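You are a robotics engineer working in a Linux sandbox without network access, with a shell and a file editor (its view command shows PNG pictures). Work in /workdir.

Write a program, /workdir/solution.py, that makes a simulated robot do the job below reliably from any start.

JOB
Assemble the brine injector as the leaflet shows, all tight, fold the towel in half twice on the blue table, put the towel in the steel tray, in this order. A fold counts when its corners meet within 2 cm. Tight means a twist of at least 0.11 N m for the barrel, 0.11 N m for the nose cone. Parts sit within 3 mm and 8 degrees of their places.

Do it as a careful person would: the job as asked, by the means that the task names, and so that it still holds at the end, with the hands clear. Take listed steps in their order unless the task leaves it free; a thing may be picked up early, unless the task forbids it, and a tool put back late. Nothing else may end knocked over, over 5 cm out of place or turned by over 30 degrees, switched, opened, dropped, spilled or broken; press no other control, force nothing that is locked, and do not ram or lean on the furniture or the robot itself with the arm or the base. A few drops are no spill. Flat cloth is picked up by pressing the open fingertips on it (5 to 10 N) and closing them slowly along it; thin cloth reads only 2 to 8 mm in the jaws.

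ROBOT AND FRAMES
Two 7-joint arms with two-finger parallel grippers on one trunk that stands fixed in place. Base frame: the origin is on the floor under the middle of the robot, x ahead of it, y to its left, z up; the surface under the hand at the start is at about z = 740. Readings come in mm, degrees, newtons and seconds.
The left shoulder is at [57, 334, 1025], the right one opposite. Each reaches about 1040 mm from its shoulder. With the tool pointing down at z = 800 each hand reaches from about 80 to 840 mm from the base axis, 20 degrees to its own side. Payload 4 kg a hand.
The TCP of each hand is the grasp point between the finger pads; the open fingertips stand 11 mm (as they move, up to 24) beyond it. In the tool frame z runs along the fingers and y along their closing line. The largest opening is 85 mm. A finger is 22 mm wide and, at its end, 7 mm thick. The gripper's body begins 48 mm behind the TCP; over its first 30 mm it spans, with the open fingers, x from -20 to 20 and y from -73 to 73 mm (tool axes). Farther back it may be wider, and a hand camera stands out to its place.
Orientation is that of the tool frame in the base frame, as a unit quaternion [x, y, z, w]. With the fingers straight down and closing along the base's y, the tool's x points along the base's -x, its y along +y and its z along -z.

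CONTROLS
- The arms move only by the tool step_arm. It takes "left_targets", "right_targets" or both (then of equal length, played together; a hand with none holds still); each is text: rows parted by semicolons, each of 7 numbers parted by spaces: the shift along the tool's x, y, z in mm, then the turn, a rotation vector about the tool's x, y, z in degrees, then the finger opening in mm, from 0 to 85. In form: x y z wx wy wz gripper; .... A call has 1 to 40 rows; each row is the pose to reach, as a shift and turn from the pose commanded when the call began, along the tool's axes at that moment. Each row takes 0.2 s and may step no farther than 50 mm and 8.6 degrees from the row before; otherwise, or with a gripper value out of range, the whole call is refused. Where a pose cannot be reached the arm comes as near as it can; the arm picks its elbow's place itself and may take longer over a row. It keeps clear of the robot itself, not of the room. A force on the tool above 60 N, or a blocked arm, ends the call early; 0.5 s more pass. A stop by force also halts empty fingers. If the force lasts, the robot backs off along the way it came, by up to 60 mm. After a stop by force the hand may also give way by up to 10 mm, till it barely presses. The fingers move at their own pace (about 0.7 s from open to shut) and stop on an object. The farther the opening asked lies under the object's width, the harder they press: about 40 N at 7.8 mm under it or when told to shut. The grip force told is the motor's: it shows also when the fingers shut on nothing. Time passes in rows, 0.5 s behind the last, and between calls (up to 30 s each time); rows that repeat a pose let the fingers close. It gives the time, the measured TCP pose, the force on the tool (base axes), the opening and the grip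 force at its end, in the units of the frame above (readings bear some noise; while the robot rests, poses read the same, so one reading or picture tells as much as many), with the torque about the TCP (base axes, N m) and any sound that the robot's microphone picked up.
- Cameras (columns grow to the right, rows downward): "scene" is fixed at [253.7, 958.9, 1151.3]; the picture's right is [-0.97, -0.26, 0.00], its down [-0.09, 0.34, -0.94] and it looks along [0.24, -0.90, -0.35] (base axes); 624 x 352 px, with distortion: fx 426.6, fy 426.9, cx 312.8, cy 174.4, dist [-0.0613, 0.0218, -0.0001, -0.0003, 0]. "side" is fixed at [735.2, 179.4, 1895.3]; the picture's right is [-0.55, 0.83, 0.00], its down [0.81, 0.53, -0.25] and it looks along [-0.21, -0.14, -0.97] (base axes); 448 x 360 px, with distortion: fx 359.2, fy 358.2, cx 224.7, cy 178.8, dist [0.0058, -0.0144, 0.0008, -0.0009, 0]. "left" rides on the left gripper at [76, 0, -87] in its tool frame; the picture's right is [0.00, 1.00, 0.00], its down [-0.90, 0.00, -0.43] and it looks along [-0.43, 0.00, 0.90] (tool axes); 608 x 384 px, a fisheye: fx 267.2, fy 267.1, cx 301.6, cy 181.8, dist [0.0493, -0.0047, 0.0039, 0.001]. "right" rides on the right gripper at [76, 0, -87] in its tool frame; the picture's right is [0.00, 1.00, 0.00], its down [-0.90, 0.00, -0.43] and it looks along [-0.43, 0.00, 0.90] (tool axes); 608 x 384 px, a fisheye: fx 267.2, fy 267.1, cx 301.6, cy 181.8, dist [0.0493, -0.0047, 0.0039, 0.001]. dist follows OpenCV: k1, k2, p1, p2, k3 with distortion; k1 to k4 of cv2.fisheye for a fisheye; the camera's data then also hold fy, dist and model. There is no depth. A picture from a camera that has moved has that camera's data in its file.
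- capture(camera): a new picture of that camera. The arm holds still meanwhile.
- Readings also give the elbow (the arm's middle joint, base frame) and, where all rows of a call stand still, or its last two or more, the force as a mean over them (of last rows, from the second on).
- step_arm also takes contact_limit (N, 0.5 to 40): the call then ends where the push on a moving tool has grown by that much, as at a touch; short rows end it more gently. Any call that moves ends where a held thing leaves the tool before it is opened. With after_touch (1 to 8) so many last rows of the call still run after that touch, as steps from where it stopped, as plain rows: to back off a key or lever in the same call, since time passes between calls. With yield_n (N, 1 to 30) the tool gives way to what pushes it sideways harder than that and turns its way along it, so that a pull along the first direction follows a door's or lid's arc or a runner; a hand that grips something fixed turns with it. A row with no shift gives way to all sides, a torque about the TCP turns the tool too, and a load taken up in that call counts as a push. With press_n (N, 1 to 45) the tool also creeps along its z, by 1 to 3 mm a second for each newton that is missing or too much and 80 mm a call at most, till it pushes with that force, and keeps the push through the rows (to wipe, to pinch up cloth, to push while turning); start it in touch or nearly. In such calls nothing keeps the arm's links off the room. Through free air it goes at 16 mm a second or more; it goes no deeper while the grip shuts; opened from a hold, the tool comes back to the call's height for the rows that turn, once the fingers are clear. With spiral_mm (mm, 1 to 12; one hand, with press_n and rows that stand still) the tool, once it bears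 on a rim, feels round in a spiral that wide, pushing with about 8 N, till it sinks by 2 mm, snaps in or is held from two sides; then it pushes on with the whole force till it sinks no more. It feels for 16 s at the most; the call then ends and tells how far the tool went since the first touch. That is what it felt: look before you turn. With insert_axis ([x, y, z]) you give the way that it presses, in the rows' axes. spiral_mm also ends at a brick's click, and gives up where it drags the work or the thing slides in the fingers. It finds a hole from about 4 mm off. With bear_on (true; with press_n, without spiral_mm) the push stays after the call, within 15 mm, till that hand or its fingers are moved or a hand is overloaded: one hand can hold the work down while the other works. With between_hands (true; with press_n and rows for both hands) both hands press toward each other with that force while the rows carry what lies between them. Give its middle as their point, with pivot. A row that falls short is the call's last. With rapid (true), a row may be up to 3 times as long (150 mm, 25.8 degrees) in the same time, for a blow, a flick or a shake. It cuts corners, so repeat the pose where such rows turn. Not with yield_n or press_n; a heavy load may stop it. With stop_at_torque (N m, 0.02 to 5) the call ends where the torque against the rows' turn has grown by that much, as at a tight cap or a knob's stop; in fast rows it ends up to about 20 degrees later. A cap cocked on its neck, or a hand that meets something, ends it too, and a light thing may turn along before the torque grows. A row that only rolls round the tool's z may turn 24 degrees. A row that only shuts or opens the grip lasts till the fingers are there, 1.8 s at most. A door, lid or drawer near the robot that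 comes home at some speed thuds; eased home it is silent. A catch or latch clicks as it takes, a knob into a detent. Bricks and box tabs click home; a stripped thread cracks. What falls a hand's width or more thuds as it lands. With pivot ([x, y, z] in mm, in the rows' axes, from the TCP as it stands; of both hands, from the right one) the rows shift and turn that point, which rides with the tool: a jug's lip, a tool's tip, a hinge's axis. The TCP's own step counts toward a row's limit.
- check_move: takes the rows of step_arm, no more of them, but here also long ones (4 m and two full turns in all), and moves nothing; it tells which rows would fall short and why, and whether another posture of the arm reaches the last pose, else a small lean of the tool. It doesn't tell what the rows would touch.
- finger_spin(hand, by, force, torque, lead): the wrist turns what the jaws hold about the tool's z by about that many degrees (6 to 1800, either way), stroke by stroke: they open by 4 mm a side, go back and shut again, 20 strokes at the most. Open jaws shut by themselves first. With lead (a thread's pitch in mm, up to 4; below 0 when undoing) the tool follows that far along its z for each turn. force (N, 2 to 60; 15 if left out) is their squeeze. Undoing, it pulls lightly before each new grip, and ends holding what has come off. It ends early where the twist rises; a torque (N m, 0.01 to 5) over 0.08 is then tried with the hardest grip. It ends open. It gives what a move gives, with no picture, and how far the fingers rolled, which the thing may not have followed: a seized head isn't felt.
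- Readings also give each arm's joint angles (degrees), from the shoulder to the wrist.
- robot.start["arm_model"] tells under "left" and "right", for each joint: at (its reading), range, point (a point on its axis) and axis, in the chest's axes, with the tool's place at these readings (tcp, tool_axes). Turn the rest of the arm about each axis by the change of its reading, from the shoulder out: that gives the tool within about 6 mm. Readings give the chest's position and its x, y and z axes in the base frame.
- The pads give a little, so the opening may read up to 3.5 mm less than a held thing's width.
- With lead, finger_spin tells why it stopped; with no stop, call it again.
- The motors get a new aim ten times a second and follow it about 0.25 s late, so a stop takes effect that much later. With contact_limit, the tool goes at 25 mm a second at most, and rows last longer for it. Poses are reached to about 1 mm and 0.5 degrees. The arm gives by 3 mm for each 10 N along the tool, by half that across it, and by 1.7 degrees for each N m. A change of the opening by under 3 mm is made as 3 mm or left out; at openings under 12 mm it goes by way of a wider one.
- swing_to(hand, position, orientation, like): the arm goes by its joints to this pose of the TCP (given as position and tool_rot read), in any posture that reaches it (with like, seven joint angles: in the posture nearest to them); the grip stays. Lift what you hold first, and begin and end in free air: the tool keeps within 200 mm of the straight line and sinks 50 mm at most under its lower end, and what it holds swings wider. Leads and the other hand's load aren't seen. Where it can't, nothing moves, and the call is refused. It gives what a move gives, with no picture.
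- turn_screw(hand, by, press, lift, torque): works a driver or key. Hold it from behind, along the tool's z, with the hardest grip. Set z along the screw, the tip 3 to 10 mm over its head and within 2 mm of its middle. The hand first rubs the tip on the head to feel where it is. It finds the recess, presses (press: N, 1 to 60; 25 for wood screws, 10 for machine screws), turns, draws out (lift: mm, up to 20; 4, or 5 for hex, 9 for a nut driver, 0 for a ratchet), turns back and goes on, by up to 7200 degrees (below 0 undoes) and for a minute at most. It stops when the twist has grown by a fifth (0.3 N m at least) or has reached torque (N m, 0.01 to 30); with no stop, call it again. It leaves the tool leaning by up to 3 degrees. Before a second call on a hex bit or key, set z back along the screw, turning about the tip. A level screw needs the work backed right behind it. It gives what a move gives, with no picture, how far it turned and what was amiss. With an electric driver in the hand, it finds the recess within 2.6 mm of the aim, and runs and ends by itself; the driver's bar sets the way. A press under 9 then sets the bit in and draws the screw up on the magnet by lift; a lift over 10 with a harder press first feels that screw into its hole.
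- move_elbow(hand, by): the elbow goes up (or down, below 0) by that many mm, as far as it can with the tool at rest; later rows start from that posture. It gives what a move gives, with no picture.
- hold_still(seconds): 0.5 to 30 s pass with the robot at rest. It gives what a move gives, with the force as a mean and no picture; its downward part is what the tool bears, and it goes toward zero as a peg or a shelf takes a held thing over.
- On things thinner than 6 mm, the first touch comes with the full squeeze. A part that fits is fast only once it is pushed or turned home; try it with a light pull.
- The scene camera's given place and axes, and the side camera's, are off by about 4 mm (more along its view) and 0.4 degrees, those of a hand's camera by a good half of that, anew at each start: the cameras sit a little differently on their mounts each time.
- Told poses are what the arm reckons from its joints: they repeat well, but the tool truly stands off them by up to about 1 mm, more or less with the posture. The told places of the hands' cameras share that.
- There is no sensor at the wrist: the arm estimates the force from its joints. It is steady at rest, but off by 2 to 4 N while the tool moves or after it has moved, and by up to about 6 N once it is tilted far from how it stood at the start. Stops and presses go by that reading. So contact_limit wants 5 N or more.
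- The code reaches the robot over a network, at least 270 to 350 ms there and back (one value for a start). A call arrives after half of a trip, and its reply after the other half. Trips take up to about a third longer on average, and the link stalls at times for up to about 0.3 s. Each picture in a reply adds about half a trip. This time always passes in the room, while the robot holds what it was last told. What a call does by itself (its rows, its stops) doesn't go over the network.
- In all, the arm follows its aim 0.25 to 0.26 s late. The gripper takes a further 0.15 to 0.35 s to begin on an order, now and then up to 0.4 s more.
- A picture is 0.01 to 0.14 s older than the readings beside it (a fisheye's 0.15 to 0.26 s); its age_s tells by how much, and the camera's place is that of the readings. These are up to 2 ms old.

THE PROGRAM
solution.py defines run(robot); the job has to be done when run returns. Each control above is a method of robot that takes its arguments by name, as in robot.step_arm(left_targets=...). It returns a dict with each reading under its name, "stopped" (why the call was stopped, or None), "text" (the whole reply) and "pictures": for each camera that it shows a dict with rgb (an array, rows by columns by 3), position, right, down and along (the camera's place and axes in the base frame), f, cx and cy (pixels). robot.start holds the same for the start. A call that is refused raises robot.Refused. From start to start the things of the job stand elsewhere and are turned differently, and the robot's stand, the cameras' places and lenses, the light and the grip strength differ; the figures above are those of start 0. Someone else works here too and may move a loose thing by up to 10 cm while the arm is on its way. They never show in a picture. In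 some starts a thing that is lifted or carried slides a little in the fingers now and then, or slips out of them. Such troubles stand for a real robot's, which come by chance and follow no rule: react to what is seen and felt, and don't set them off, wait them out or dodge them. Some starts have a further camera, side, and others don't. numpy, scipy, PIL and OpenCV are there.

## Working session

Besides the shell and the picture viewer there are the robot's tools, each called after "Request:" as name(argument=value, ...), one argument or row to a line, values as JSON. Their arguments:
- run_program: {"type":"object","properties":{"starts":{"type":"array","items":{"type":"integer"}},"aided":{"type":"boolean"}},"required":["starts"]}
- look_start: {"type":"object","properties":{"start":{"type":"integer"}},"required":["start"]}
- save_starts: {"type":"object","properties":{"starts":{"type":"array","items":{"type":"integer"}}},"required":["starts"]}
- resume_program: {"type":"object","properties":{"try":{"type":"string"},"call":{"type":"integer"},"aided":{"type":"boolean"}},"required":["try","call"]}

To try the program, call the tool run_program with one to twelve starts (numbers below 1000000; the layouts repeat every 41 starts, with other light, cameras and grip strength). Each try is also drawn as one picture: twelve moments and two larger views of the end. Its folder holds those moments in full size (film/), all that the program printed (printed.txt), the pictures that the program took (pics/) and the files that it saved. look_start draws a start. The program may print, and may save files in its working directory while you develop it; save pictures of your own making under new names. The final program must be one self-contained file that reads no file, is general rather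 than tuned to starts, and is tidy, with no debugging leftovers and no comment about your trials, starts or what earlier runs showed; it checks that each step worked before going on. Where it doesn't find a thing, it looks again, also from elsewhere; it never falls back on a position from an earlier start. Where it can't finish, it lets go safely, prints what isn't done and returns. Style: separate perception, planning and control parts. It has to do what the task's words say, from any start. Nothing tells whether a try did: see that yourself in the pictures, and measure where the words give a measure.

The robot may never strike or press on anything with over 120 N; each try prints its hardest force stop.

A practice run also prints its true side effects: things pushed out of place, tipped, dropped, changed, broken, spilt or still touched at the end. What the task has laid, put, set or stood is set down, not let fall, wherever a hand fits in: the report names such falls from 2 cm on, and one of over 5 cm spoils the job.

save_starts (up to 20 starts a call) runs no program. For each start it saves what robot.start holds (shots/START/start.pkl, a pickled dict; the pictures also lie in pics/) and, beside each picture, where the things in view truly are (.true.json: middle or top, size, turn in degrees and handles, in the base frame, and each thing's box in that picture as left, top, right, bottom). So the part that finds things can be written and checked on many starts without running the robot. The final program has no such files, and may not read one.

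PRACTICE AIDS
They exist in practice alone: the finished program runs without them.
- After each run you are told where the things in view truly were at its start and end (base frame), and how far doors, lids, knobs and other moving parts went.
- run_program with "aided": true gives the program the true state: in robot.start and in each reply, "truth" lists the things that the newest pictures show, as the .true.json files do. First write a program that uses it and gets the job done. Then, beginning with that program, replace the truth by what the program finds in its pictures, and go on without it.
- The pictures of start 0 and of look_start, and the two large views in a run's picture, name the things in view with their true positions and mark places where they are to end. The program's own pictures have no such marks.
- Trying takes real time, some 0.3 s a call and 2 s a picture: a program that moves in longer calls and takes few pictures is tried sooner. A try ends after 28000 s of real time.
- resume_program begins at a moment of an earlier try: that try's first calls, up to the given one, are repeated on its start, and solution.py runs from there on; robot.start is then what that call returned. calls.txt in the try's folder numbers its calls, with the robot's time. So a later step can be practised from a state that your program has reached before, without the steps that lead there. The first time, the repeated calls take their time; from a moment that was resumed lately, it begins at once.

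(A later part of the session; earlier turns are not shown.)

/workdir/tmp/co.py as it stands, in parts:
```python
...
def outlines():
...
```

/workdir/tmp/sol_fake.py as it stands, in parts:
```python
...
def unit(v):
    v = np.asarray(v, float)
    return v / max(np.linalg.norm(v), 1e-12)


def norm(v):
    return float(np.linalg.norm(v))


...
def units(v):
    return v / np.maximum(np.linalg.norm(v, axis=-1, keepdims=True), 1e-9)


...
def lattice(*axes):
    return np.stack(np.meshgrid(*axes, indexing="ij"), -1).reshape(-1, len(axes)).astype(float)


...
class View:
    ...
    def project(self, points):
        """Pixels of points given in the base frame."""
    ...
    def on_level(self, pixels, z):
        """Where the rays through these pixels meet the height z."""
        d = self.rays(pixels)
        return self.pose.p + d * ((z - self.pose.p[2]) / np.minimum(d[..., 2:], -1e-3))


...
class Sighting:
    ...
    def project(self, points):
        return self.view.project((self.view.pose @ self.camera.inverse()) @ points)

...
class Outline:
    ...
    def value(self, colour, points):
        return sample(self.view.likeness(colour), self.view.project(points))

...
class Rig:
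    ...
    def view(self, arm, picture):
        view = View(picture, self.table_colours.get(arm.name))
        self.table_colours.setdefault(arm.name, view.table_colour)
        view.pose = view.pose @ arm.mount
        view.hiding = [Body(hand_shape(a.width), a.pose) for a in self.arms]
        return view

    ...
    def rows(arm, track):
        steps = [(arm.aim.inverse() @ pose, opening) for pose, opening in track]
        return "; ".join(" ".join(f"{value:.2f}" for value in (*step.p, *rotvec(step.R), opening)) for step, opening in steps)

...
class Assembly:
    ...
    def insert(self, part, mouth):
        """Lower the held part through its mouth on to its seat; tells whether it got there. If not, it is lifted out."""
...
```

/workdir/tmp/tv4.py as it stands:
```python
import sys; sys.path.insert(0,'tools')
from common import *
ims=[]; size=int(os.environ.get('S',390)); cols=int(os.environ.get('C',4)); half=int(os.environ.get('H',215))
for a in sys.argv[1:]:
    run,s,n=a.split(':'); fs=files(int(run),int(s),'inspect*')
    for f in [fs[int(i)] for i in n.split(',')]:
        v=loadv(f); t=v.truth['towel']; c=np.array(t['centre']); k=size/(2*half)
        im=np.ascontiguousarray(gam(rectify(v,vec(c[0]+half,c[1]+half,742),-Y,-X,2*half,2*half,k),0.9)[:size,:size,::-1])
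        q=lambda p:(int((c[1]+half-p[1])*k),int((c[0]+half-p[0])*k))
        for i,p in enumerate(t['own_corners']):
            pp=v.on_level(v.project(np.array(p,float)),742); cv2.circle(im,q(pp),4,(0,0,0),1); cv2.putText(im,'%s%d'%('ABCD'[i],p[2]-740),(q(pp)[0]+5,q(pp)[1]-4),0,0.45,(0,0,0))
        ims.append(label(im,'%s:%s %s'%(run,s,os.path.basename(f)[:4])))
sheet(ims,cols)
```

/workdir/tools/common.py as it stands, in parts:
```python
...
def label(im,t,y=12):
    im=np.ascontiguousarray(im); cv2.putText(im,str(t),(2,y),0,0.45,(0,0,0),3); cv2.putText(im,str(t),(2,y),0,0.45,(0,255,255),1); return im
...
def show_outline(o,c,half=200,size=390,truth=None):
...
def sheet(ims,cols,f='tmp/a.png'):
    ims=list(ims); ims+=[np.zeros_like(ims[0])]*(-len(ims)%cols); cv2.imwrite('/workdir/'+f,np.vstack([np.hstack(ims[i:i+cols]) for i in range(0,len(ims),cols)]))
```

View /workdir/tmp/a.png

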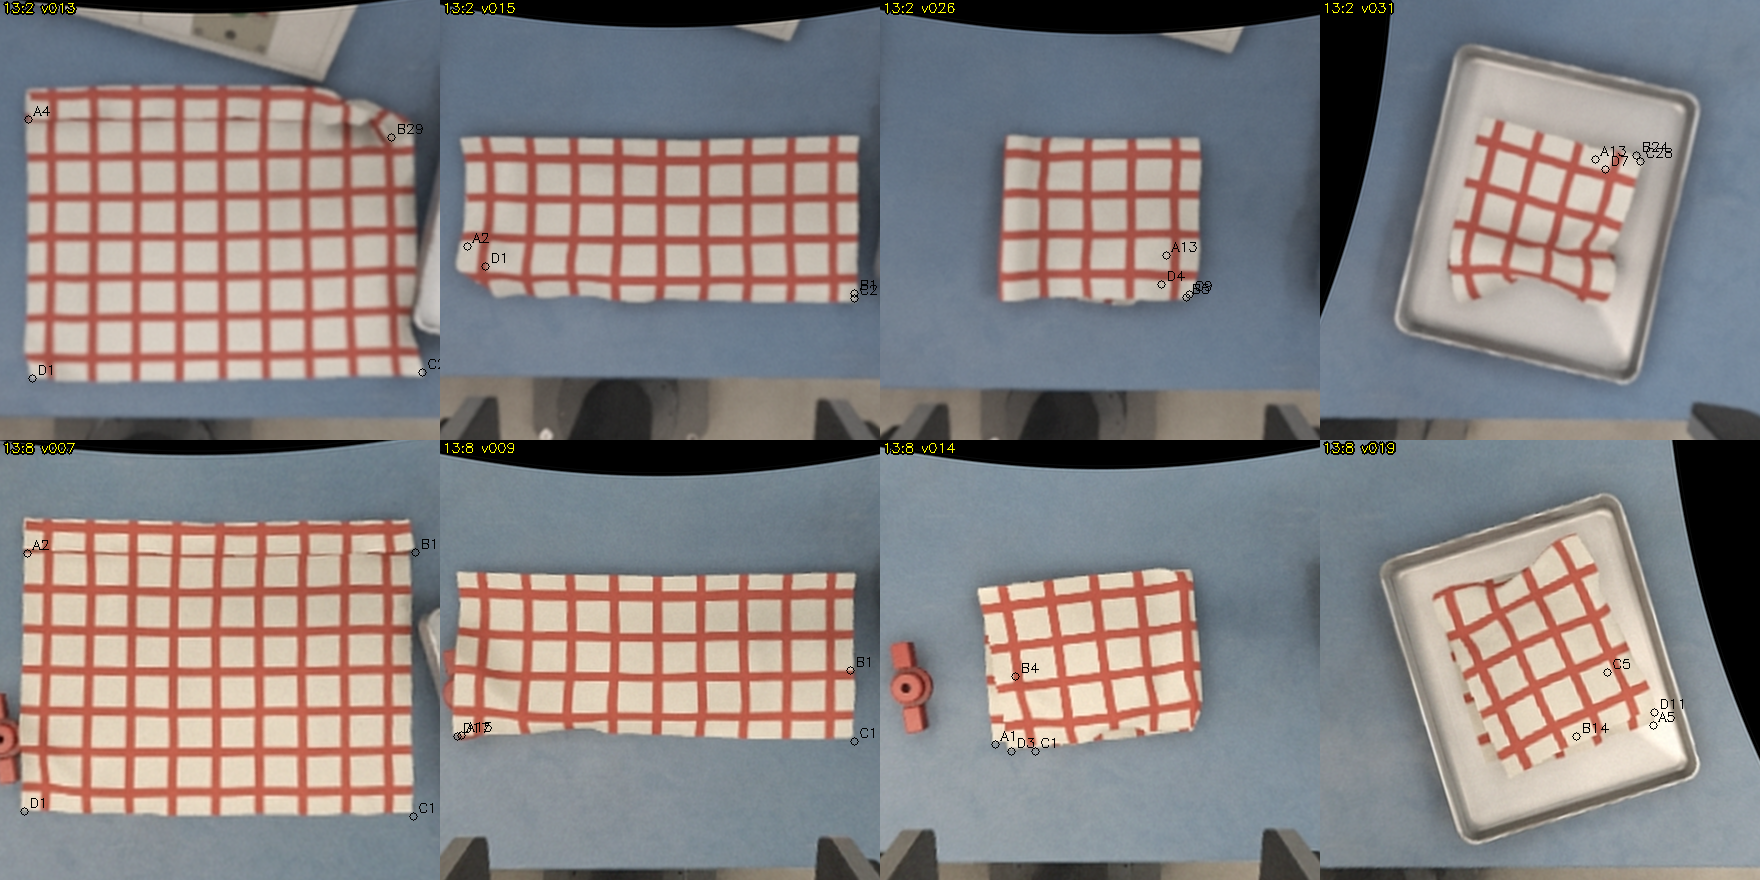

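```bash
cd /workdir && rm -f tmp/a.png && S=300 C=6 H=235 python tmp/tv4.py 13:5:0,1,2,3,4,5 13:16:0,1,2,3,4,5 13:19:0,1,2,3,4,5 13:12:0,1,2,3,4,5
```

```text
(no output)
```

View /workdir/tmp/a.png

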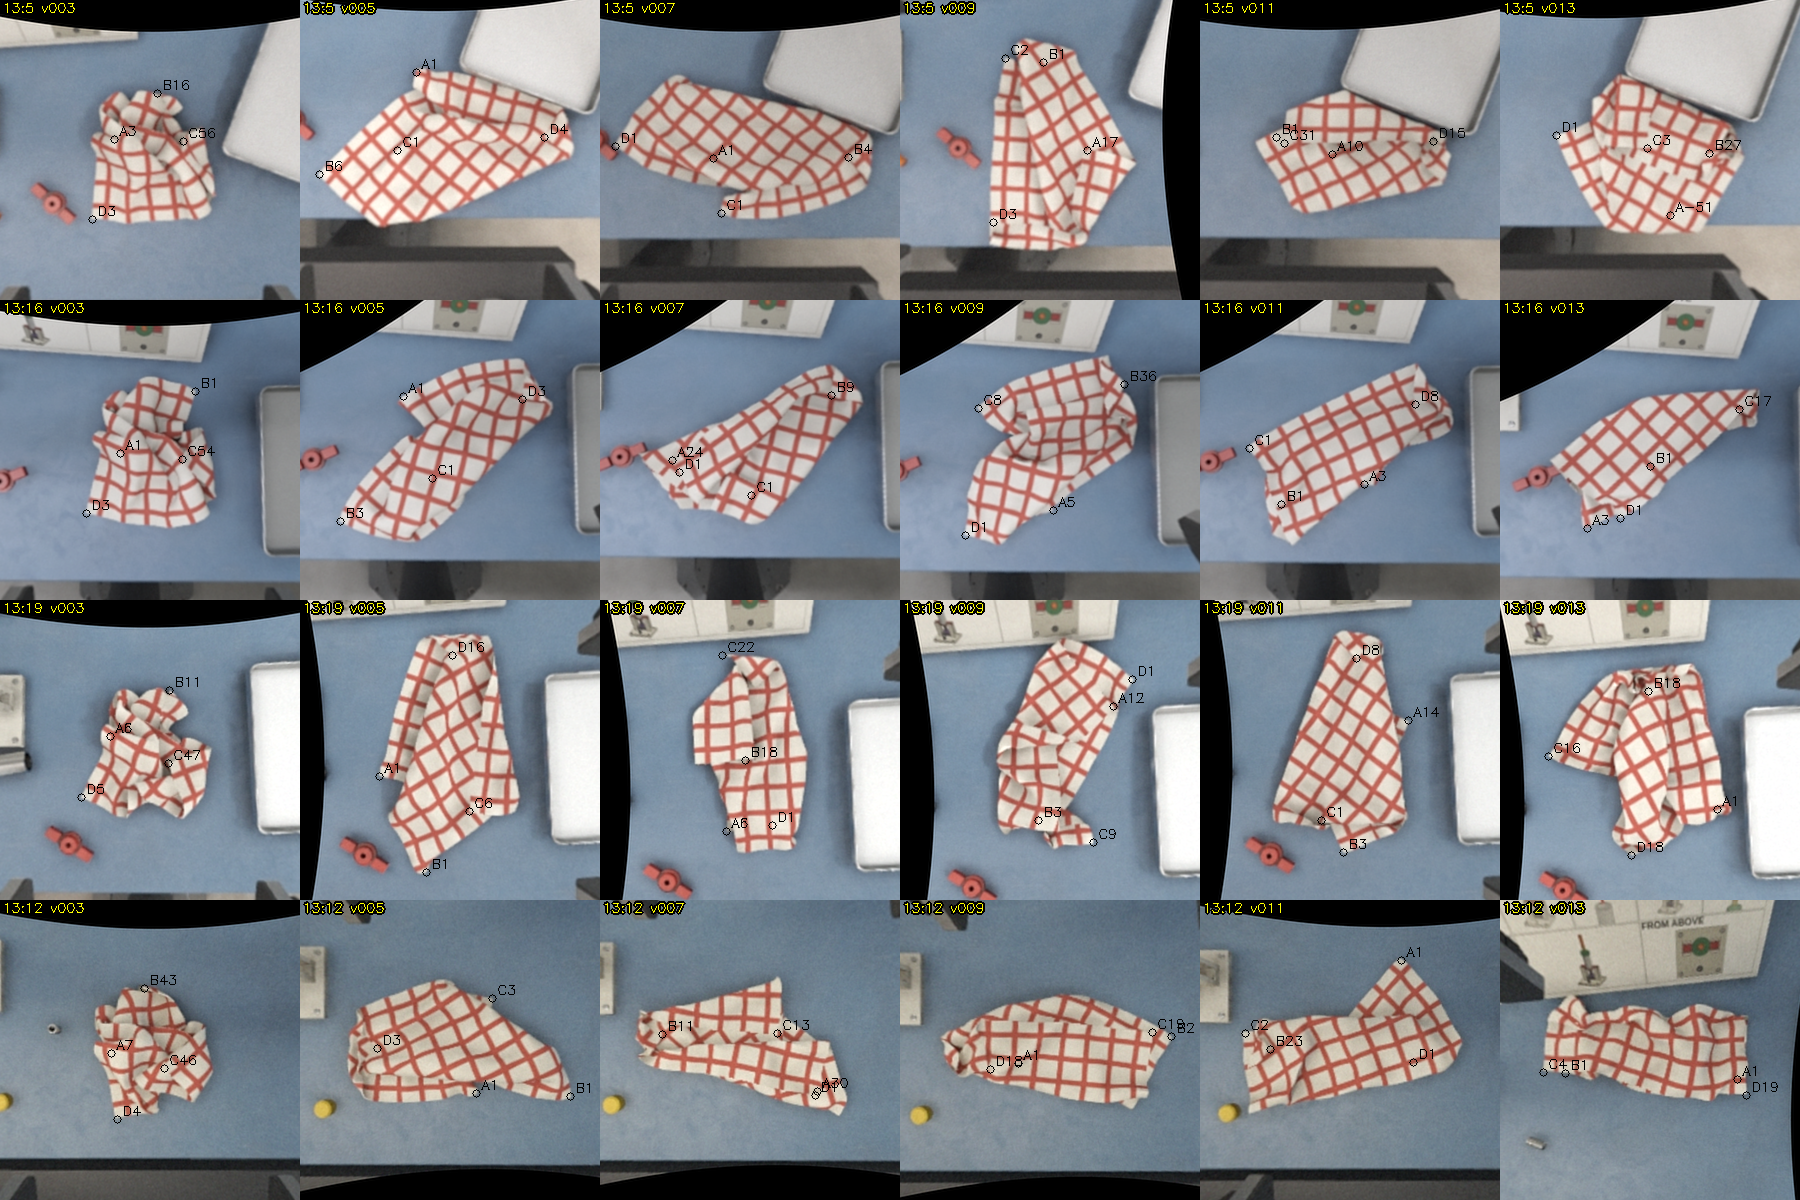

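```bash
cd /workdir && cat src/h_plan.py; cat tmp/nf.py tmp/co.py; cat tools/fake.py tmp/fk3.py
```

```text
# ---------------------------------------------------------------------------
# Planning: room for the arms
# ---------------------------------------------------------------------------

@functools.lru_cache(maxsize=64)
def hand_balls(opening):
    """The hand as rows of (x, y, z, radius) in the tool frame."""
    half, tip = opening / 2, fingertip(opening)
    knuckle = np.linspace((16, -80), (half + 8, tip - 42), 4)
    coupler = np.linspace((half + 25, tip - 47), (57 + opening / 10, -68 - opening / 5), 3)
    side = np.concatenate([
        lattice((-11, -5.5, 0, 5.5, 11), (half, half + 6.8), [tip], [0]),
        lattice((-7.8, -2.6, 2.6, 7.8), [half + 3.4], tip - vec(4, 10, 17, 25, 33), [3.4]),
        lattice((-4, 4), [half + 7], tip - vec(11.5, 19, 27, 35), [5.5]),
        lattice((-6, 6), half + vec(9, 16, 25), [tip - 43], [8]),
        [(x, y, z, 6) for x in (-13, 0, 13) for y, z in knuckle],
        [(x, y, z, 9) for x in (-5, 5) for y, z in coupler],
        [(0, 10, -64, 16), (0, 24, -82, 21), (52, 27, -155, 22)]])
    middle = [(0, 0, -64, 16), (0, 0, -126, 43), (0, 0, -165, 42), (0, 0, -205, 48), (0, 0, -255, 48),
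              (0, 0, -309, 52), (82, 0, -99, 26), (55, 0, -112, 18), (52, 0, -155, 22)]
    return np.concatenate([side, side * [1, -1, 1, 1], middle])


def placed(balls, p, R):
    """The balls at each of several poses."""
    centres = balls[:, :3] @ R.transpose(0, 2, 1) + p[:, None]
    return np.concatenate([centres, np.broadcast_to(balls[:, 3:], centres.shape[:2] + (1,))], -1)


def placed_at(balls, poses):
    return placed(balls, np.array([pose.p for pose in poses]), np.array([pose.R for pose in poses]))


def link_balls(skeleton):
    """Upper arm and forearm as balls, for rows of (shoulder, elbow, wrist)."""
    shares = np.linspace(0.2, 1, 6)[:, None]
    centres = np.concatenate([skeleton[:, [i]] + shares * (skeleton[:, [i + 1]] - skeleton[:, [i]]) for i in (0, 1)], 1)
    return np.concatenate([centres, np.full(centres.shape[:2] + (1,), 58.0)], -1)


def gaps(balls, bodies, limit=50.0):
    """Each ball's distance from the nearest of the bodies, up to a limit."""
    x, y, z, radii = np.ascontiguousarray(balls.reshape(-1, 4).T)
    result, reach = np.full(len(radii), float(limit)), radii + limit
    for body in bodies:
        corners = body.pose @ body.shape.vertices
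        near = np.flatnonzero(z - reach < corners[:, 2].max())
        for values, low, high in zip((x, y), corners.min(0), corners.max(0)):
            near = near[np.abs(values[near] - (low + high) / 2) < (high - low) / 2 + reach[near]]
        if len(near):
            distances = body.distance(np.stack([x[near], y[near], z[near]], -1)) - radii[near]
            result[near] = np.minimum(result[near], distances)
    return result.reshape(balls.shape[:-1])


class Arm:
    """One arm as last read. Its load is a body in the tool frame; its mount corrects the camera's told pose.

    Rows count from its aim: the pose that it was sent to, in part corrected by where it got."""

    def __init__(self, start, name):
        self.name, self.kinematics = name, Kinematics(start, name)
        self.opening, self.load, self.mount = 85.0, None, Pose(np.zeros(3))
        self.bound_for = []
        self.read(start)
        self.aim = self.pose

    def read(self, reply):
        self.pose = Pose(reply[self.name + "_position"], Rotation.from_quat(reply[self.name + "_tool_rot"]).as_matrix())
        self.joints = np.array(reply[self.name + "_joint angles"], float)
        self.force = np.array(reply[self.name + "_ft_force"], float)
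        self.width = float(reply[self.name + "_gripper_width"])

    @contextlib.contextmanager
    def imagined(self, pose, joints, bound_for=()):
        """Let the arm count as standing elsewhere for a while."""
        real, self.pose, self.joints, self.bound_for = (self.pose, self.joints, self.bound_for), pose, joints, bound_for
        try:
            yield
        finally:
            self.pose, self.joints, self.bound_for = real

    def balls(self):
        """The hand and its load in the tool frame."""
        hand = hand_balls(self.width)
        if self.load is None:
            return hand
        points = self.load.pose @ self.load.shape.samples(14)
        return np.concatenate([hand, np.pad(points, ((0, 0), (0, 1)))])

    def bulk(self, poses, joints, opening):
        """The whole arm, coarsely, at each of these poses."""
        side = opening / 2
        hand = np.concatenate([hand_balls(opening)[-8:], lattice([0], (-1, 1), [0], [0]) * (side + 8) + (0, 0, 2, 22),
                               lattice([0], (-1, 1), [-72], [30]) * (1, 36 + side / 4, 1, 1),
                               lattice([0], (-1, 1), [-30], [28]) * (1, 16 + 0.8 * side, 1, 1)])
        return np.concatenate([placed_at(hand, poses), link_balls(self.kinematics.forward(joints)[2])], 1)

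    def claimed(self):
        """The room that the arm takes up where it is and where it is bound for."""
        return self.bulk(*zip((self.pose, self.joints), *self.bound_for), self.width).reshape(-1, 4)

    def sweep(self, start, end, step):
        """Tool positions, tool orientations and skeletons on the way through the joints between two (pose, joints)."""
        shares = spaced(0, 1, step / max(np.abs(end[1] - start[1]).max(), 16))[:, None]
        p, R, skeleton = self.kinematics.forward(start[1] + shares * (end[1] - start[1]))
        errors = [rotvec(R[i].T @ stop[0].R) for i, stop in ((0, start), (-1, end))]
        return (p + (1 - shares) * (start[0].p - p[0]) + shares * (end[0].p - p[-1]),
                R @ from_rotvec((1 - shares) * errors[0] + shares * errors[1]), skeleton)


def apart(balls, others):
    """For each row of both, the least distance between two sets of balls."""
    distances = np.linalg.norm(balls[:, :, None, :3] - others[:, None, :, :3], axis=-1)
    return (distances - balls[:, :, None, 3] - others[:, None, :, 3]).min((1, 2))


class Planner:
    """Finds postures and ways for the arms among the things that are known."""

    MARGIN = 28.0

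    def __init__(self, arms, things):
        self.arms, self.things = arms, things

    def obstacles(self, *ignoring):
        return [body for name, body in self.things.items() if name not in ("table top", *ignoring)]

    def room(self, arm, balls, *ignoring):
        """For each placing of the balls, their least distance from the things and from the other arm."""
        coarse = balls[:, (balls[0, :, 3] > 15) | (np.arange(balls.shape[1]) % 9 == 0)]
        return np.min([gaps(balls, self.obstacles(*ignoring)).min(-1),
                       *(apart(coarse, other.claimed()[None]) for other in self.arms if other is not arm)], axis=0)

    def hand_room(self, arm, balls):
        """The same for the hand, which also has to keep off the columns that bear the arms."""
        x, y, _ = arm.kinematics.shoulder
        column = lattice([x], (y, -y), (820, 920, 1020, 1120), [80])
        return np.minimum(self.room(arm, balls), apart(balls[:, ::9], column[None]))

    def postures(self, arm, poses):
        """For each pose the best posture whose links stay clear, and its cost."""
        joints, cost = arm.kinematics.postures(poses)
        cost = cost + np.abs(joints - arm.joints).max(-1) / 200
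        rows, order = np.arange(len(poses)), np.argsort(cost, axis=1)
        best, least = joints[rows, order[:, 0]], np.full(len(poses), np.inf)
        for rank in (0, 3, 6, 10, 15):
            pending = rows[np.isinf(least) & np.isfinite(cost[rows, order[:, rank]])]
            if len(pending):
                tried = joints[pending, order[pending, rank]]
                clear = self.room(arm, link_balls(arm.kinematics.forward(tried)[2])) > 15
                best[pending[clear]] = tried[clear]
                least[pending[clear]] = cost[pending[clear], order[pending[clear], rank]]
        return best, least

    def posture(self, arm, poses):
        """Joint angles for each of these neighbouring poses, all in one posture with the links clear, and its cost."""
        joints, cost = arm.kinematics.postures(poses)
        cost = np.where(np.abs(np.diff(joints, axis=0)).max((0, 2)) < 60, cost.max(0), np.inf)
        for best in np.argsort(cost)[[0, 3, 6, 10, 15]]:
            if np.isfinite(cost[best]) and gaps(link_balls(arm.kinematics.forward(joints[:, best])[2]), self.obstacles()).min() > 15:
                return joints[:, best], float(cost[best])
        return None, np.inf

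    def swing_is_clear(self, arm, start, end):
        """Whether the way through the joints between two (pose, joints) keeps the margin, bar at its ends."""
        p, R, skeleton = arm.sweep(start, end, 4)
        balls = placed(arm.balls(), p, R)
        room = np.minimum(self.hand_room(arm, balls), self.room(arm, link_balls(skeleton)))
        needed = np.full(len(room), self.MARGIN)
        for i in (0, -1):
            moved = np.linalg.norm(balls[..., :3] - balls[i, :, :3], axis=-1).max(1)
            needed = np.minimum(needed, room[i] - 2 + 0.15 * np.maximum(moved - 25, 0))
        return bool((room >= needed).all())

    def free_stops(self, arm, start, poses):
        """Those of the poses that lie in free air and that the arm can swing to in much the same posture."""
        options, cost = arm.kinematics.postures(poses)
        change = np.abs(options - start[1]).max(-1)
        rows, best = np.arange(len(poses)), (cost + change / 8).argmin(1)
        usable = np.isfinite(cost[rows, best]) & (change[rows, best] < 75) & (self.hand_room(arm, placed_at(arm.balls(), poses)) > 15)
        stops = [(poses[i], options[i, best[i]]) for i in rows[usable]]
        return [stop for stop in stops if self.swing_is_clear(arm, start, stop)]

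    def ways_out(self, arm, start):
        """Ways from a (pose, joints) up into free air, as lists of such stops."""
        pose, shoulder = start[0], arm.kinematics.shoulder
        inward = unit((shoulder - pose.p) * [1, 1, 0])
        ways = (Z, Z + 0.6 * inward, Z - pose.R[:, 2] / 2, Z + 1.5 * inward, *(Z + turn(Z, a) @ inward for a in (-55, 55)))
        stops = self.free_stops(arm, start, [pose.shifted(lift * way) for lift in (50, 110, 180, 260) for way in ways])
        found = [[start]] + [[start, stop] for stop in stops]
        hubs = [Pose(vec(x, share * shoulder[1], z), pose.R) for x, z in ((380, 1170), (480, 1100)) for share in (0.3, 1.2)]
        highest = max(found, key=lambda way: way[-1][0].p[2])
        return found + [highest + [hub] for hub in self.free_stops(arm, highest[-1], hubs)]

    def route(self, arm, goal, posture, detour=0):
        """Stops (pose, joints) that lead to the goal, or None. With a detour they pass that many times 100 mm higher."""
        start, end = (arm.pose, arm.joints), (goal, posture)
        if not detour and self.swing_is_clear(arm, start, end):
            return self.split(arm, start, end)

        def length(pair):
            lowest = min(way[-1][0].p[2] for way in pair) - min(arm.pose.p[2], goal.p[2])
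            return (sum(40 + norm(b[0].p - a[0].p) for a, b in itertools.pairwise(pair[0] + pair[1][::-1]))
                    + 10 * max(100 * detour - lowest, 0) * (detour > 0))

        pairs = sorted(itertools.product(self.ways_out(arm, start), self.ways_out(arm, end)), key=length)
        for up, over in pairs[:40] + pairs[40::5] + pairs[-12:]:
            if self.swing_is_clear(arm, up[-1], over[-1]):
                return [stop for leg in itertools.pairwise(up + over[::-1]) for stop in self.split(arm, *leg)]
        return None

    def split(self, arm, start, end):
        """Stops along a swing, so that no piece strays far from its straight line."""
        joints = np.linspace(start[1], end[1], 9)
        p, R, _ = arm.kinematics.forward(joints)
        stray = np.linalg.norm(p - np.linspace(p[0], p[-1], 9), axis=1).max()
        if stray < 150 and p[:, 2].min() > min(p[0, 2], p[-1, 2]) - 35:
            return [end]
        middle = (Pose(p[4], R[4]), joints[4])
        return self.split(arm, start, middle) + self.split(arm, middle, end)

    def rows_for(self, arm, stops):
        """The way through these stops as (pose, joints) a row apart, or None where elbow or wrist have to be led."""
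        rows = []
        for start, end in itertools.pairwise([(arm.pose, arm.joints), *stops]):
            p, R, skeleton = arm.sweep(start, end, 2)
            flips = start[1][1] < 0 or start[1][5] * end[1][5] < 200 or skeleton[0, 1, 2] < arm.kinematics.shoulder[2]
            if flips or gaps(link_balls(skeleton[::3])[:, :-2], self.obstacles(), 60).min() < 60:
                return None
            poses = [Pose(*pair) for pair in zip(p, R)]
            progress = np.cumsum([0] + [max(a.gap(b) / vec(47, 8.2)) + 1e-6 for a, b in itertools.pairwise(poses)])
            for place in np.interp(spaced(0, progress[-1], 1)[1:], progress, np.arange(len(poses))):
                i = min(int(place), len(poses) - 2)
                rows.append((poses[i].towards(poses[i + 1], place - i), start[1] + place / (len(poses) - 1) * (end[1] - start[1])))
        return rows

    def rows_for_both(self, goals):
        """Rows that take both arms to their (pose, joints) at the same time, or None."""
        tracks = {}
        for arm, goal in goals.items():
            stops = Planner([arm], self.things).route(arm, *goal)
            tracks[arm] = stops and self.rows_for(arm, stops)
        if not all(tracks.values()):
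            return None
        for delays in ((0, 0), (0, 5), (5, 0), (0, 12), (12, 0)):
            rows = {arm: [(arm.pose, arm.joints)] * (1 + delay) + track for delay, (arm, track) in zip(delays, tracks.items())}
            rows = {arm: track + track[-1:] * (max(map(len, rows.values())) - len(track)) for arm, track in rows.items()}
            room = apart(*(arm.bulk(*zip(*track), arm.width) for arm, track in rows.items()))
            if room.min() > min(self.MARGIN, room[0] - 3, room[-1] - 3):
                return {arm: track[1:] for arm, track in rows.items()}
        return None

    def choices(self, arm, poses, costs=0.0, margin=15.0):
        """The cheapest few of these poses that the arm can take and that differ from each other, as (pose, joints)."""
        joints, cost = self.postures(arm, poses)
        room = self.hand_room(arm, placed_at(arm.balls(), poses))
        cost = np.where(room > margin, cost + costs + np.maximum(1 - room / 40, 0), np.inf)
        chosen = []
        while len(chosen) < 4 and np.isfinite(cost.min()):
            chosen.append((poses[cost.argmin()], joints[cost.argmin()]))
            cost[[max(chosen[-1][0].gap(pose)) < 40 for pose in poses]] = np.inf
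        return chosen


def viewpoint(target, distance, R, above=8.0):
    """The tool pose, turned as R, whose camera has the target so many degrees above the middle of its picture."""
    return Pose(target - distance * (R @ CAMERA.R @ turn(X, above) @ Z) - R @ CAMERA.p, R)


def unseen(points, pose, bodies):
    """The share of the points that these bodies hide from the camera of a hand at this pose."""
    return hidden(points, pose @ CAMERA.p, bodies).mean()


def through(poses, counts):
    """Poses on the straight lines between these, so many on each."""
    return [a.towards(b, (i + 1) / count) for (a, b), count in zip(itertools.pairwise(poses), counts) for i in range(count)]


def paces(paths, step, turn_by):
    """How many steps each leg takes where several paths are run in the same time."""
    needs = [[max(a.gap(b) / vec(step, turn_by)) for a, b in itertools.pairwise(path)] for path in paths]
    return np.maximum(np.ceil(np.max(needs, axis=0)), 1).astype(int)
import sys; sys.path.insert(0,'tools')
from common import *
import pickle,time
for s in (2,5,12,16,4,9):
    start=pickle.load(open(f'shots/{s}/start.pkl','rb')); arms=[Arm(start,'left'),Arm(start,'right')]
    th=true_scene(s); t=th['table top'].pose.p; R=np.eye(3)
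    T=truth(s)
    if 'tray' not in th: b=T['steel tray']; th['tray']=Body(TRAY,on_table(*b['centre'][:2],b['yaw']))
    th.setdefault('leaflet',Body(LEAFLET,Pose(vec(t[0]+130,t[1]+10,740)-R@vec(96,0,0),R@LEAFLET_LEAN)))
    th={k:v for k,v in th.items() if k not in PART}; fl=Floor(th)
    th['injector'] = Body(Shape(Lathe((22, 70), (22, 240))), th['stand'].pose)
    for yaw in (0,45,90):
      for L,W in ((350,145),(290,175)):
        class O:
            def rectangle(self): return on_table(*fl.home[:2],yaw),L+7,W+7,1
        th['towel']=Body(Shape(Box((-L/2,-W/2,0),(L/2,W/2,45))),on_table(*fl.home[:2],yaw))
        o,c=plan_handling(Planner(arms,th),second_folds(fl,O(),heading(yaw+90),(L,W)),80)
        print(s,fl.home[:2].round(),yaw,L,o and (o.folded,round(o.cost,1),[(k.arm.name,round(k.cost,1),round(angle_between(k.poses[1].R[:,2],-Z))) for k in c], round(apart(c[0].bulk,c[1].bulk).min())))
import sys; sys.path.insert(0,'tools')
from common import *
shapes={'table top':TABLE_TOP,'stand':STAND,'board':BOARD,'tray':TRAY,'leaflet':LEAFLET}
def outlines():
    out=[]
    for f in sorted(glob.glob('runs/01[013-9]_start*/v*inspect0*')):
        v=loadv(f)
        if 'towel' not in v.truth: continue
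        t=v.truth['towel']; c=vec(*t['centre'][:2],740)
        th={k:Body(shapes[k],Pose(*p)) for k,p in v.data['things'].items() if k in shapes}
        o=Outline(v,th,c); o.file=f; o.t=t; o.things=th
        if o.area: out.append(o)
    return out
def corners(self):
    count, found = len(self.points), []
    local = lattice(*[np.arange(4.0, 36, 2)] * 2)
    pattern = (np.abs(local - CELL.mean() / 2).min(1) < 5.5) * 1.0
    for i in range(0, count, 2):
        sides = [self.points[(i + sign * np.arange(5, 26)) % count] for sign in (1, -1)]
        ways = np.array([unit(side[11:].mean(0) - side[:10].mean(0)) for side in sides])
        if np.cross(*ways)[2] > 0.8:
            vertex = sides[0].mean(0) + ways[0] * np.cross(sides[1].mean(0) - sides[0].mean(0), ways[1])[2] / np.cross(*ways)[2]
            red = self.value("stripe", (vertex + local @ ways)[None])[0]
            bend = max(np.abs(np.cross(side - vertex, way)[:, 2]).mean() for side, way in zip(sides, ways))
            found.append((unit(red - red.mean()) @ unit(pattern - pattern.mean()), bend, np.cross(*ways)[2], norm(vertex-self.points[i]), vertex, ways))
    return found
if __name__=='__main__':
    O=outlines(); rows=[]; nvis=0
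    for o in O:
        t0=time.time(); F=corners(o); C=np.array(o.t['own_corners'])
        F.sort(key=lambda f:-(f[0]-0.1*f[1])); keep=[]
        for f in F:
            if all(norm(f[4]-g[4])>30 for g in keep): keep.append(f)
        o.keep=keep
        for f in keep: rows.append((np.linalg.norm((C-f[4])[:,:2],axis=1).min(),*f[:4],o.area/101500))
        nvis+=sum(np.linalg.norm((o.points-c)[:,:2],axis=1).min()<8 for c in C)
    R=np.array(rows); print(len(O),len(R),nvis,time.time()-t0)
    for lo,hi in itertools.pairwise([-1,0,0.2,0.3,0.4,0.5,0.6,0.7,0.8,1]):
        for name,m0 in (('small',R[:,5]<0.55),('big',R[:,5]>=0.55)):
            m=(R[:,1]>lo)&(R[:,1]<=hi)&m0; print(lo,hi,name,'n',m.sum(),'true',(R[m,0]<15).sum(),'near',(R[m,0]<40).sum(),end=' | ')
        print()
    ims=[]
    for o in O:
        if o.area<0.55*101500:
            c=o.t['centre']; im=show_outline(o,c,200,240,o.t['own_corners']); s=240/400
            for f in o.keep:
                if f[0]>0.15:
                    q=(int((c[1]+200-f[4][1])*s),int((c[0]+200-f[4][0])*s)); cv2.circle(im,q,7,(0,0,255),2); cv2.putText(im,'%.1f'%f[0],(q[0]+6,q[1]+14),0,0.45,(0,255,255),1)
            ims.append(label(im,o.file[5:21]))
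    print(len(ims)); sheet(ims[:64],8)
"""Kinematic stand-in for the robot: catches coding errors before a real try."""
import sys,pickle,json,glob,os,copy,time
import numpy as np
from scipy.spatial.transform import Rotation
sys.path.insert(0,'/workdir/tools')
from truth import truth
class Refused(Exception): pass
class Fake:
    Refused=Refused; grip=cloth=2.5; spins=0
    def __init__(self,s,G):
        self.G=G; self.start=pickle.load(open(f'/workdir/shots/{s}/start.pkl','rb')); self.start['truth']=list(truth(s).values())
        self.r={k:v for k,v in self.start.items() if k not in('pictures','truth')}; self.r['stopped']=None; self.r['text']=''
        self.K={n:G['Kinematics'](self.start,n) for n in('left','right')}
    def pose(self,n): return self.G['Pose'](self.r[n+'_position'],Rotation.from_quat(self.r[n+'_tool_rot']).as_matrix())
    def swing_to(self,hand,position,orientation,like):
        self.r=dict(self.r); self.r['t']+=1.3+np.abs(np.array(like)-self.r[hand+'_joint angles']).max()/20
        self.r[hand+'_position']=position; self.r[hand+'_tool_rot']=orientation; self.r[hand+'_joint angles']=like; return self.r
    def step_arm(self,**kw):
        self.r=dict(self.r)
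        for n in('left','right'):
            if n+'_targets' in kw:
                rows=np.array([[float(x) for x in r.split()] for r in kw[n+'_targets'].split(';')]); assert len(rows)<=40
                Ps=[self.G['Pose'](np.zeros(3))]+[self.G['Pose'](r[:3],self.G['from_rotvec'](r[3:6])) for r in rows]
                g=np.max([a.gap(b) for a,b in zip(Ps,Ps[1:])],axis=0)
                if g[0]>50 or g[1]>8.6: print('FAKE: row too long',g); raise Refused('row')
                for r_ in Ps[1:-1]:
                    q,c=self.K[n].postures([self.pose(n)@r_]); c=c[0]+np.abs(q[0]-self.r[n+'_joint angles']).max(-1)/3
                    if np.isfinite(c.min()): self.r[n+'_joint angles']=q[0,c.argmin()].tolist()
                P=self.pose(n)@self.G['Pose'](rows[-1,:3],self.G['from_rotvec'](rows[-1,3:6]))
                self.r[n+'_position']=P.p.tolist(); self.r[n+'_tool_rot']=Rotation.from_matrix(P.R).as_quat().tolist(); self.r[n+'_gripper_width']=max(rows[-1,6],self.grip if n=='left' else self.cloth)
                q,c=self.K[n].postures([P]); c=c[0]+np.abs(q[0]-self.r[n+'_joint angles']).max(-1)/3
                if np.isinf(c.min()): print('FAKE: out of reach',n,P.p)
                else: self.r[n+'_joint angles']=q[0,c.argmin()].tolist()
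        self.r['t']+=1.0+0.2*len(rows); return self.r
    def check_move(self,**kw): return {'text':'every row is in reach','stopped':None}
    def hold_still(self,**kw): return self.r
    def finger_spin(self,**kw):
        self.spins+=1; r=dict(self.r); r['t']+=65 if self.spins%2 else 5; self.r=dict(r); r.update({'stopped':'twist','text':'fingers rolled: %d'%(690 if self.spins%2 else 2)}); return r
    def capture(self,camera):
        pic=dict(self.start['pictures'][camera]); G=self.G
        if camera in('left','right'):
            C=self.pose(camera)@G['CAMERA']; pic.update(position=C.p,right=C.R[:,0],down=C.R[:,1],along=C.R[:,2])
            if 'render' in G: pic['rgb']=G['render'](pic,self)
        return {'pictures':{camera:pic},'stopped':None,'text':''}
if __name__=='__main__':
    d='/workdir/tmp/fake/'+sys.argv[1]; os.makedirs(d,exist_ok=True); os.chdir(d)
    for s in sys.argv[1:]:
        for f in glob.glob('*.pkl'): os.remove(f)
        G={}; exec(compile(open(os.environ.get('SOL','/workdir/solution.py')).read(),'solution.py','exec'),G); t=time.time()
        F=Fake(int(s),G); G['SEED']=int(s); G['run'](F); print(s,'sim %.0f cpu %.1f'%(F.r['t'],time.time()-t),'swings',open('log.txt').read().count('swing_to'),[l.strip() for l in open('log.txt') if l.startswith('PRINT') or ('Error' in l or 'Failure' in l or 'Trouble' in l) and 'raise' not in l],flush=True)
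exec(open('/workdir/tmp/fk2.py').read())
def pickle_dump(*a): pass
pickle = type('P', (), {'dump': staticmethod(pickle_dump)})
def find_furniture(views):
    T = TRUTH; t = np.array(T['blue table']['top']); b = T['drying board']
    l = T.get('leaflet', {'yaw': -90, 'centre': t + [130, 10, 0]}); R = turn(Z, wrap(l['yaw'] + 90, 180))
    th = {'table top': Body(TABLE_TOP, Pose(t)), 'stand': Body(STAND, Pose(t + [-50, 245, 0]), colour='white'), 'board': Body(BOARD, on_table(*b['centre'][:2], b['yaw'] + 90)),
          'tray': Body(TRAY, on_table(*T['tray'].get('top', T['tray'].get('centre'))[:2], T['tray']['yaw'])), 'leaflet': Body(LEAFLET, Pose(vec(*l['centre'][:2], 740) - R @ vec(96, 0, 0), R @ LEAFLET_LEAN))}
    CLOTH.update(pose=on_table(*T['towel']['centre'][:2], 37 * SEED), size=(230, 220), cut=(-10, -120)[SEED % 2]); CLOTH['tray'] = th['tray']
    return {n: (b, 1) for n, b in th.items()}
def find_tray(views): return CLOTH['tray'], 1
def camera_mount(*a): return Pose(np.zeros(3))
def refine(body, *a, **k): return body, 1
def find_towel(*a): return heap_round(np.array(TRUTH['towel']['centre']) + 95 * Lathe.CIRCLE, 55)
def search(part, *a): return true_body(part.name), 0.9
def recognise(part, views, spot, things, reach): return things[part.name], 0.9
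class Evidence:
    def __init__(self, view, part, things): self.part = part
def match(*a): return 0.9
Scout.mind_board = lambda self, view: True
class StandViews:
    known = []
    def __init__(self, views, things, part, pose): self.things, self.part = things, part
    def mouth(self): return self.things['stand'].pose @ vec(self.part.place, 0, self.part.entry)
    def held(self, pose, tool): return self.part.at(pose)
    def seated(self, pose): return self.part.at(pose), 0.9
_take, _bring, _release, _press = Assembly.take, Assembly.bring, Assembly.release, Assembly.press
def take(self, step): self.rig.robot.robot.grip = step.pick.hold.width; self.part = step.part; return _take(self, step)
def release(self, arm, access): _release(self, arm, access); self.rig.robot.robot.grip = 2.5
def bring(self, pose, step, limit=6):
    low = TABLE_Z + self.part.seat + 1 - pose.p[2]
    _bring(self, pose.shifted(max(low, 0) * Z), step, limit); return low > 0
def press(self, clicks): self.rig.clicks += (SEED % 2 == 0 or not self.hand.load)
Assembly.take, Assembly.bring, Assembly.release, Assembly.press = take, bring, release, press
_pinch = TowelWork.pinch
def pinch(self, *a): self.rig.robot.robot.grip = self.rig.robot.robot.cloth = 2.2 + 1.3 * len(self.folds); return _pinch(self, *a)
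TowelWork.pinch = pinch
_handle2 = TowelWork.handle
def handle(self, options, outline):
    r = _handle2(self, options, outline)
    if r and len(self.folds) == 2: CLOTH.update(pose=Pose(CLOTH['tray'].pose.p * [1, 1, 0] + [0, 0, 740], CLOTH['pose'].R))
    return r
TowelWork.handle = handle
```

```bash
cd /workdir && cat > tmp/co2.py <<'E'
import sys; sys.path.insert(0,'tools'); sys.path.insert(0,'tmp')
from co import *
import pickle
def cands(self):
    local, middle, found = lattice(*[np.arange(4.0, 38, 2)] * 2), self.points.mean(0), []
    patterns = np.exp(-0.5 * (np.abs(local - lattice(*[(17, 20, 23)] * 2)[:, None]).min(-1) / 4.5) ** 2)
    patterns, reach = units(patterns - patterns.mean(1, keepdims=True)), np.linalg.norm(self.points - middle, axis=1).max()
    for i in np.flatnonzero(self.free)[::2]:
        sides = self.points[(i + np.outer((1, -1), range(4, 22))) % len(self.points)]
        ways, (first, second) = units(sides[:, 9:].mean(1) - sides[:, :9].mean(1)), sides.mean(1)
        if np.cross(*ways)[2] > 0.7:
            vertex = first + ways[0] * np.cross(second - first, ways[1])[2] / np.cross(*ways)[2]
            red = self.value("stripe", (vertex + local @ ways)[None])[0]
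            found.append(((patterns @ unit(red - red.mean())).max(), norm(vertex - self.points[i]), np.cross(*ways)[2], norm(self.points[i] - middle) / reach, self.points[i], ways))
    found.sort(key=lambda c: -(c[0]-c[1]/40))
    return [c for k,c in enumerate(found) if all(norm(c[4]-b[4])>25 for b in found[:k])]
O=outlines(); rows=[]; ims=[]
for o in O:
    C=np.array([o.view.on_level(o.view.project(np.array(p,float)),742) for p in o.t['own_corners']]); o.C=C
    o.keep=cands(o)
    for f in o.keep: rows.append((np.linalg.norm((C-f[4])[:,:2],axis=1).min(),f[0]-f[1]/40,f[2],f[3],o.area/101500))
R=np.array(rows); print(len(O),len(R))
for lo,hi in itertools.pairwise([-1,0,0.1,0.2,0.3,0.4,0.5,0.6,0.7,0.8,1]):
    for name,m0 in (('small',R[:,4]<0.7),('big',R[:,4]>=0.7)):
        m=(R[:,1]>lo)&(R[:,1]<=hi)&m0; print(lo,hi,name,'n',m.sum(),'true',(R[m,0]<15).sum(),'near',(R[m,0]<45).sum(),end=' | ')
    print()
for o in O:
    if 0.36*101500<o.area<0.7*101500 and '013' in o.file:
        c=o.t['centre']; im=show_outline(o,c,220,220,o.t['own_corners']); s=220/440
        for f in o.keep:
            if f[0]-f[1]/40>0.15:
                q=(int((c[1]+220-f[4][1])*s),int((c[0]+220-f[4][0])*s)); cv2.circle(im,q,7,(0,0,255),2); cv2.putText(im,'%.1f'%(f[0]-f[1]/40),(q[0]+6,q[1]+14),0,0.45,(0,255,255),1)
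        ims.append(label(im,o.file[5:21]))
print(len(ims)); sheet(ims[:48],8)
E
rm -f tmp/a.png; python tmp/co2.py; python tmp/nf.py
```

```text
213 1136
-1 0 small n 64 true 1 near 16 | -1 0 big n 22 true 1 near 13 | 
0 0.1 small n 79 true 3 near 29 | 0 0.1 big n 35 true 8 near 30 | 
0.1 0.2 small n 125 true 18 near 51 | 0.1 0.2 big n 70 true 13 near 53 | 
0.2 0.3 small n 131 true 20 near 47 | 0.2 0.3 big n 41 true 9 near 24 | 
0.3 0.4 small n 108 true 11 near 35 | 0.3 0.4 big n 26 true 2 near 13 | 
0.4 0.5 small n 86 true 7 near 27 | 0.4 0.5 big n 30 true 4 near 24 | 
0.5 0.6 small n 32 true 11 near 17 | 0.5 0.6 big n 21 true 10 near 17 | 
0.6 0.7 small n 38 true 26 near 30 | 0.6 0.7 big n 15 true 9 near 14 | 
0.7 0.8 small n 60 true 50 near 56 | 0.7 0.8 big n 41 true 36 near 39 | 
0.8 1 small n 49 true 47 near 49 | 0.8 1 big n 63 true 62 near 62 | 
49
2 [488. -99.] 0 350 ((145, 175.0), np.float64(0.1), [('right', np.float64(1.8), 0), ('left', np.float64(2.7), 14)], 51)
2 [488. -99.] 0 290 ((175, 145.0), np.float64(0.0), [('right', np.float64(2.8), 14), ('left', np.float64(1.5), 14)], 48)
2 [488. -99.] 45 350 ((145, 175.0), np.float64(1.2), [('right', np.float64(1.5), 0), ('left', np.float64(1.7), 14)], 50)
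2 [488. -99.] 45 290 ((175, 145.0), np.float64(0.8), [('left', np.float64(1.5), 14), ('right', np.float64(1.5), 0)], 47)
2 [488. -99.] 90 350 ((145, 175.0), np.float64(0.0), [('left', np.float64(1.5), 14), ('right', np.float64(1.2), 0)], 15)
2 [488. -99.] 90 290 ((175, 145.0), np.float64(-0.0), [('left', np.float64(1.5), 14), ('right', np.float64(1.2), 0)], 36)
5 [ 394. -143.] 0 350 ((145, 175.0), np.float64(0.1), [('right', np.float64(3.0), 0), ('left', np.float64(3.0), 14)], 51)
5 [ 394. -143.] 0 290 ((175, 145.0), np.float64(1.4), [('right', np.float64(3.7), 26), ('left', np.float64(0.8), 0)], 42)
5 [ 394. -143.] 45 350 ((145, 175.0), np.float64(1.1), [('right', np.float64(2.4), 14), ('left', np.float64(0.8), 0)], 34)
5 [ 394. -143.] 45 290 ((175, 145.0), np.float64(1.1), [('left', np.float64(0.6), 0), ('right', np.float64(2.3), 14)], 39)
5 [ 394. -143.] 90 350 ((145, 175.0), np.float64(1.4), [('right', np.float64(1.4), 0), ('left', np.float64(2.0), 14)], 30)
5 [ 394. -143.] 90 290 ((175, 145.0), np.float64(0.0), [('right', np.float64(0.3), 0), ('left', np.float64(1.9), 14)], 19)
12 [ 380. -141.] 0 350 ((145, 175.0), np.float64(0.0), [('right', np.float64(3.3), 0), ('left', np.float64(3.0), 14)], 51)
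12 [ 380. -141.] 0 290 ((175, 145.0), np.float64(1.4), [('right', np.float64(4.1), 26), ('left', np.float64(0.8), 0)], 42)
12 [ 380. -141.] 45 350 ((145, 175.0), np.float64(1.1), [('right', np.float64(2.4), 14), ('left', np.float64(0.7), 0)], 34)
12 [ 380. -141.] 45 290 ((175, 145.0), np.float64(1.1), [('right', np.float64(2.4), 14), ('left', np.float64(0.7), 0)], 68)
12 [ 380. -141.] 90 350 ((145, 175.0), np.float64(1.4), [('right', np.float64(1.6), 0), ('left', np.float64(2.0), 14)], 32)
12 [ 380. -141.] 90 290 ((175, 145.0), np.float64(-0.0), [('right', np.float64(0.3), 0), ('left', np.float64(1.9), 14)], 19)
16 [450.  -5.] 0 350 ((145, 175.0), np.float64(0.0), [('right', np.float64(2.9), 14), ('left', np.float64(0.5), 0)], 51)
16 [450.  -5.] 0 290 ((175, 145.0), np.float64(-0.0), [('right', np.float64(2.9), 14), ('left', np.float64(0.5), 0)], 81)
16 [450.  -5.] 45 350 ((145, 175.0), np.float64(0.8), [('right', np.float64(2.5), 14), ('left', np.float64(1.1), 0)], 44)
16 [450.  -5.] 45 290 ((175, 145.0), np.float64(0.7), [('right', np.float64(2.6), 14), ('left', np.float64(1.1), 0)], 72)
16 [450.  -5.] 90 350 ((145, 175.0), np.float64(0.0), [('left', np.float64(0.7), 0), ('right', np.float64(1.4), 14)], 24)
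16 [450.  -5.] 90 290 ((175, 145.0), np.float64(-0.0), [('left', np.float64(0.7), 0), ('right', np.float64(1.6), 14)], 53)
4 [444. -61.] 0 350 ((145, 175.0), np.float64(0.1), [('right', np.float64(1.9), 0), ('left', np.float64(1.5), 14)], 51)
4 [444. -61.] 0 290 ((175, 145.0), np.float64(0.0), [('right', np.float64(1.9), 0), ('left', np.float64(1.6), 14)], 81)
4 [444. -61.] 45 350 ((145, 175.0), np.float64(0.8), [('right', np.float64(1.6), 0), ('left', np.float64(2.2), 14)], 44)
4 [444. -61.] 45 290 ((175, 145.0), np.float64(1.1), [('right', np.float64(1.2), 14), ('left', np.float64(2.1), 14)], 47)
4 [444. -61.] 90 350 ((145, 175.0), np.float64(0.0), [('left', np.float64(1.4), 0), ('right', np.float64(1.9), 14)], 31)
4 [444. -61.] 90 290 ((175, 145.0), np.float64(0.0), [('left', np.float64(0.6), 0), ('right', np.float64(2.2), 14)], 58)
9 [588. -99.] 0 350 ((145, 175.0), np.float64(1.6), [('right', np.float64(1.4), 14), ('left', np.float64(3.8), 26)], 48)
9 [588. -99.] 0 290 ((175, 145.0), np.float64(0.2), [('left', np.float64(3.9), 26), ('right', np.float64(0.6), 0)], 46)
9 [588. -99.] 45 350 ((145, 175.0), np.float64(0.8), [('left', np.float64(2.5), 26), ('right', np.float64(1.8), 0)], 35)
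9 [588. -99.] 45 290 ((175, 145.0), np.float64(0.8), [('right', np.float64(0.5), 0), ('left', np.float64(2.4), 26)], 37)
9 [588. -99.] 90 350 ((145, 175.0), np.float64(0.0), [('left', np.float64(2.4), 26), ('right', np.float64(1.6), 0)], 26)
9 [588. -99.] 90 290 ((175, 145.0), np.float64(0.0), [('right', np.float64(0.4), 0), ('left', np.float64(2.4), 26)], 46)
```

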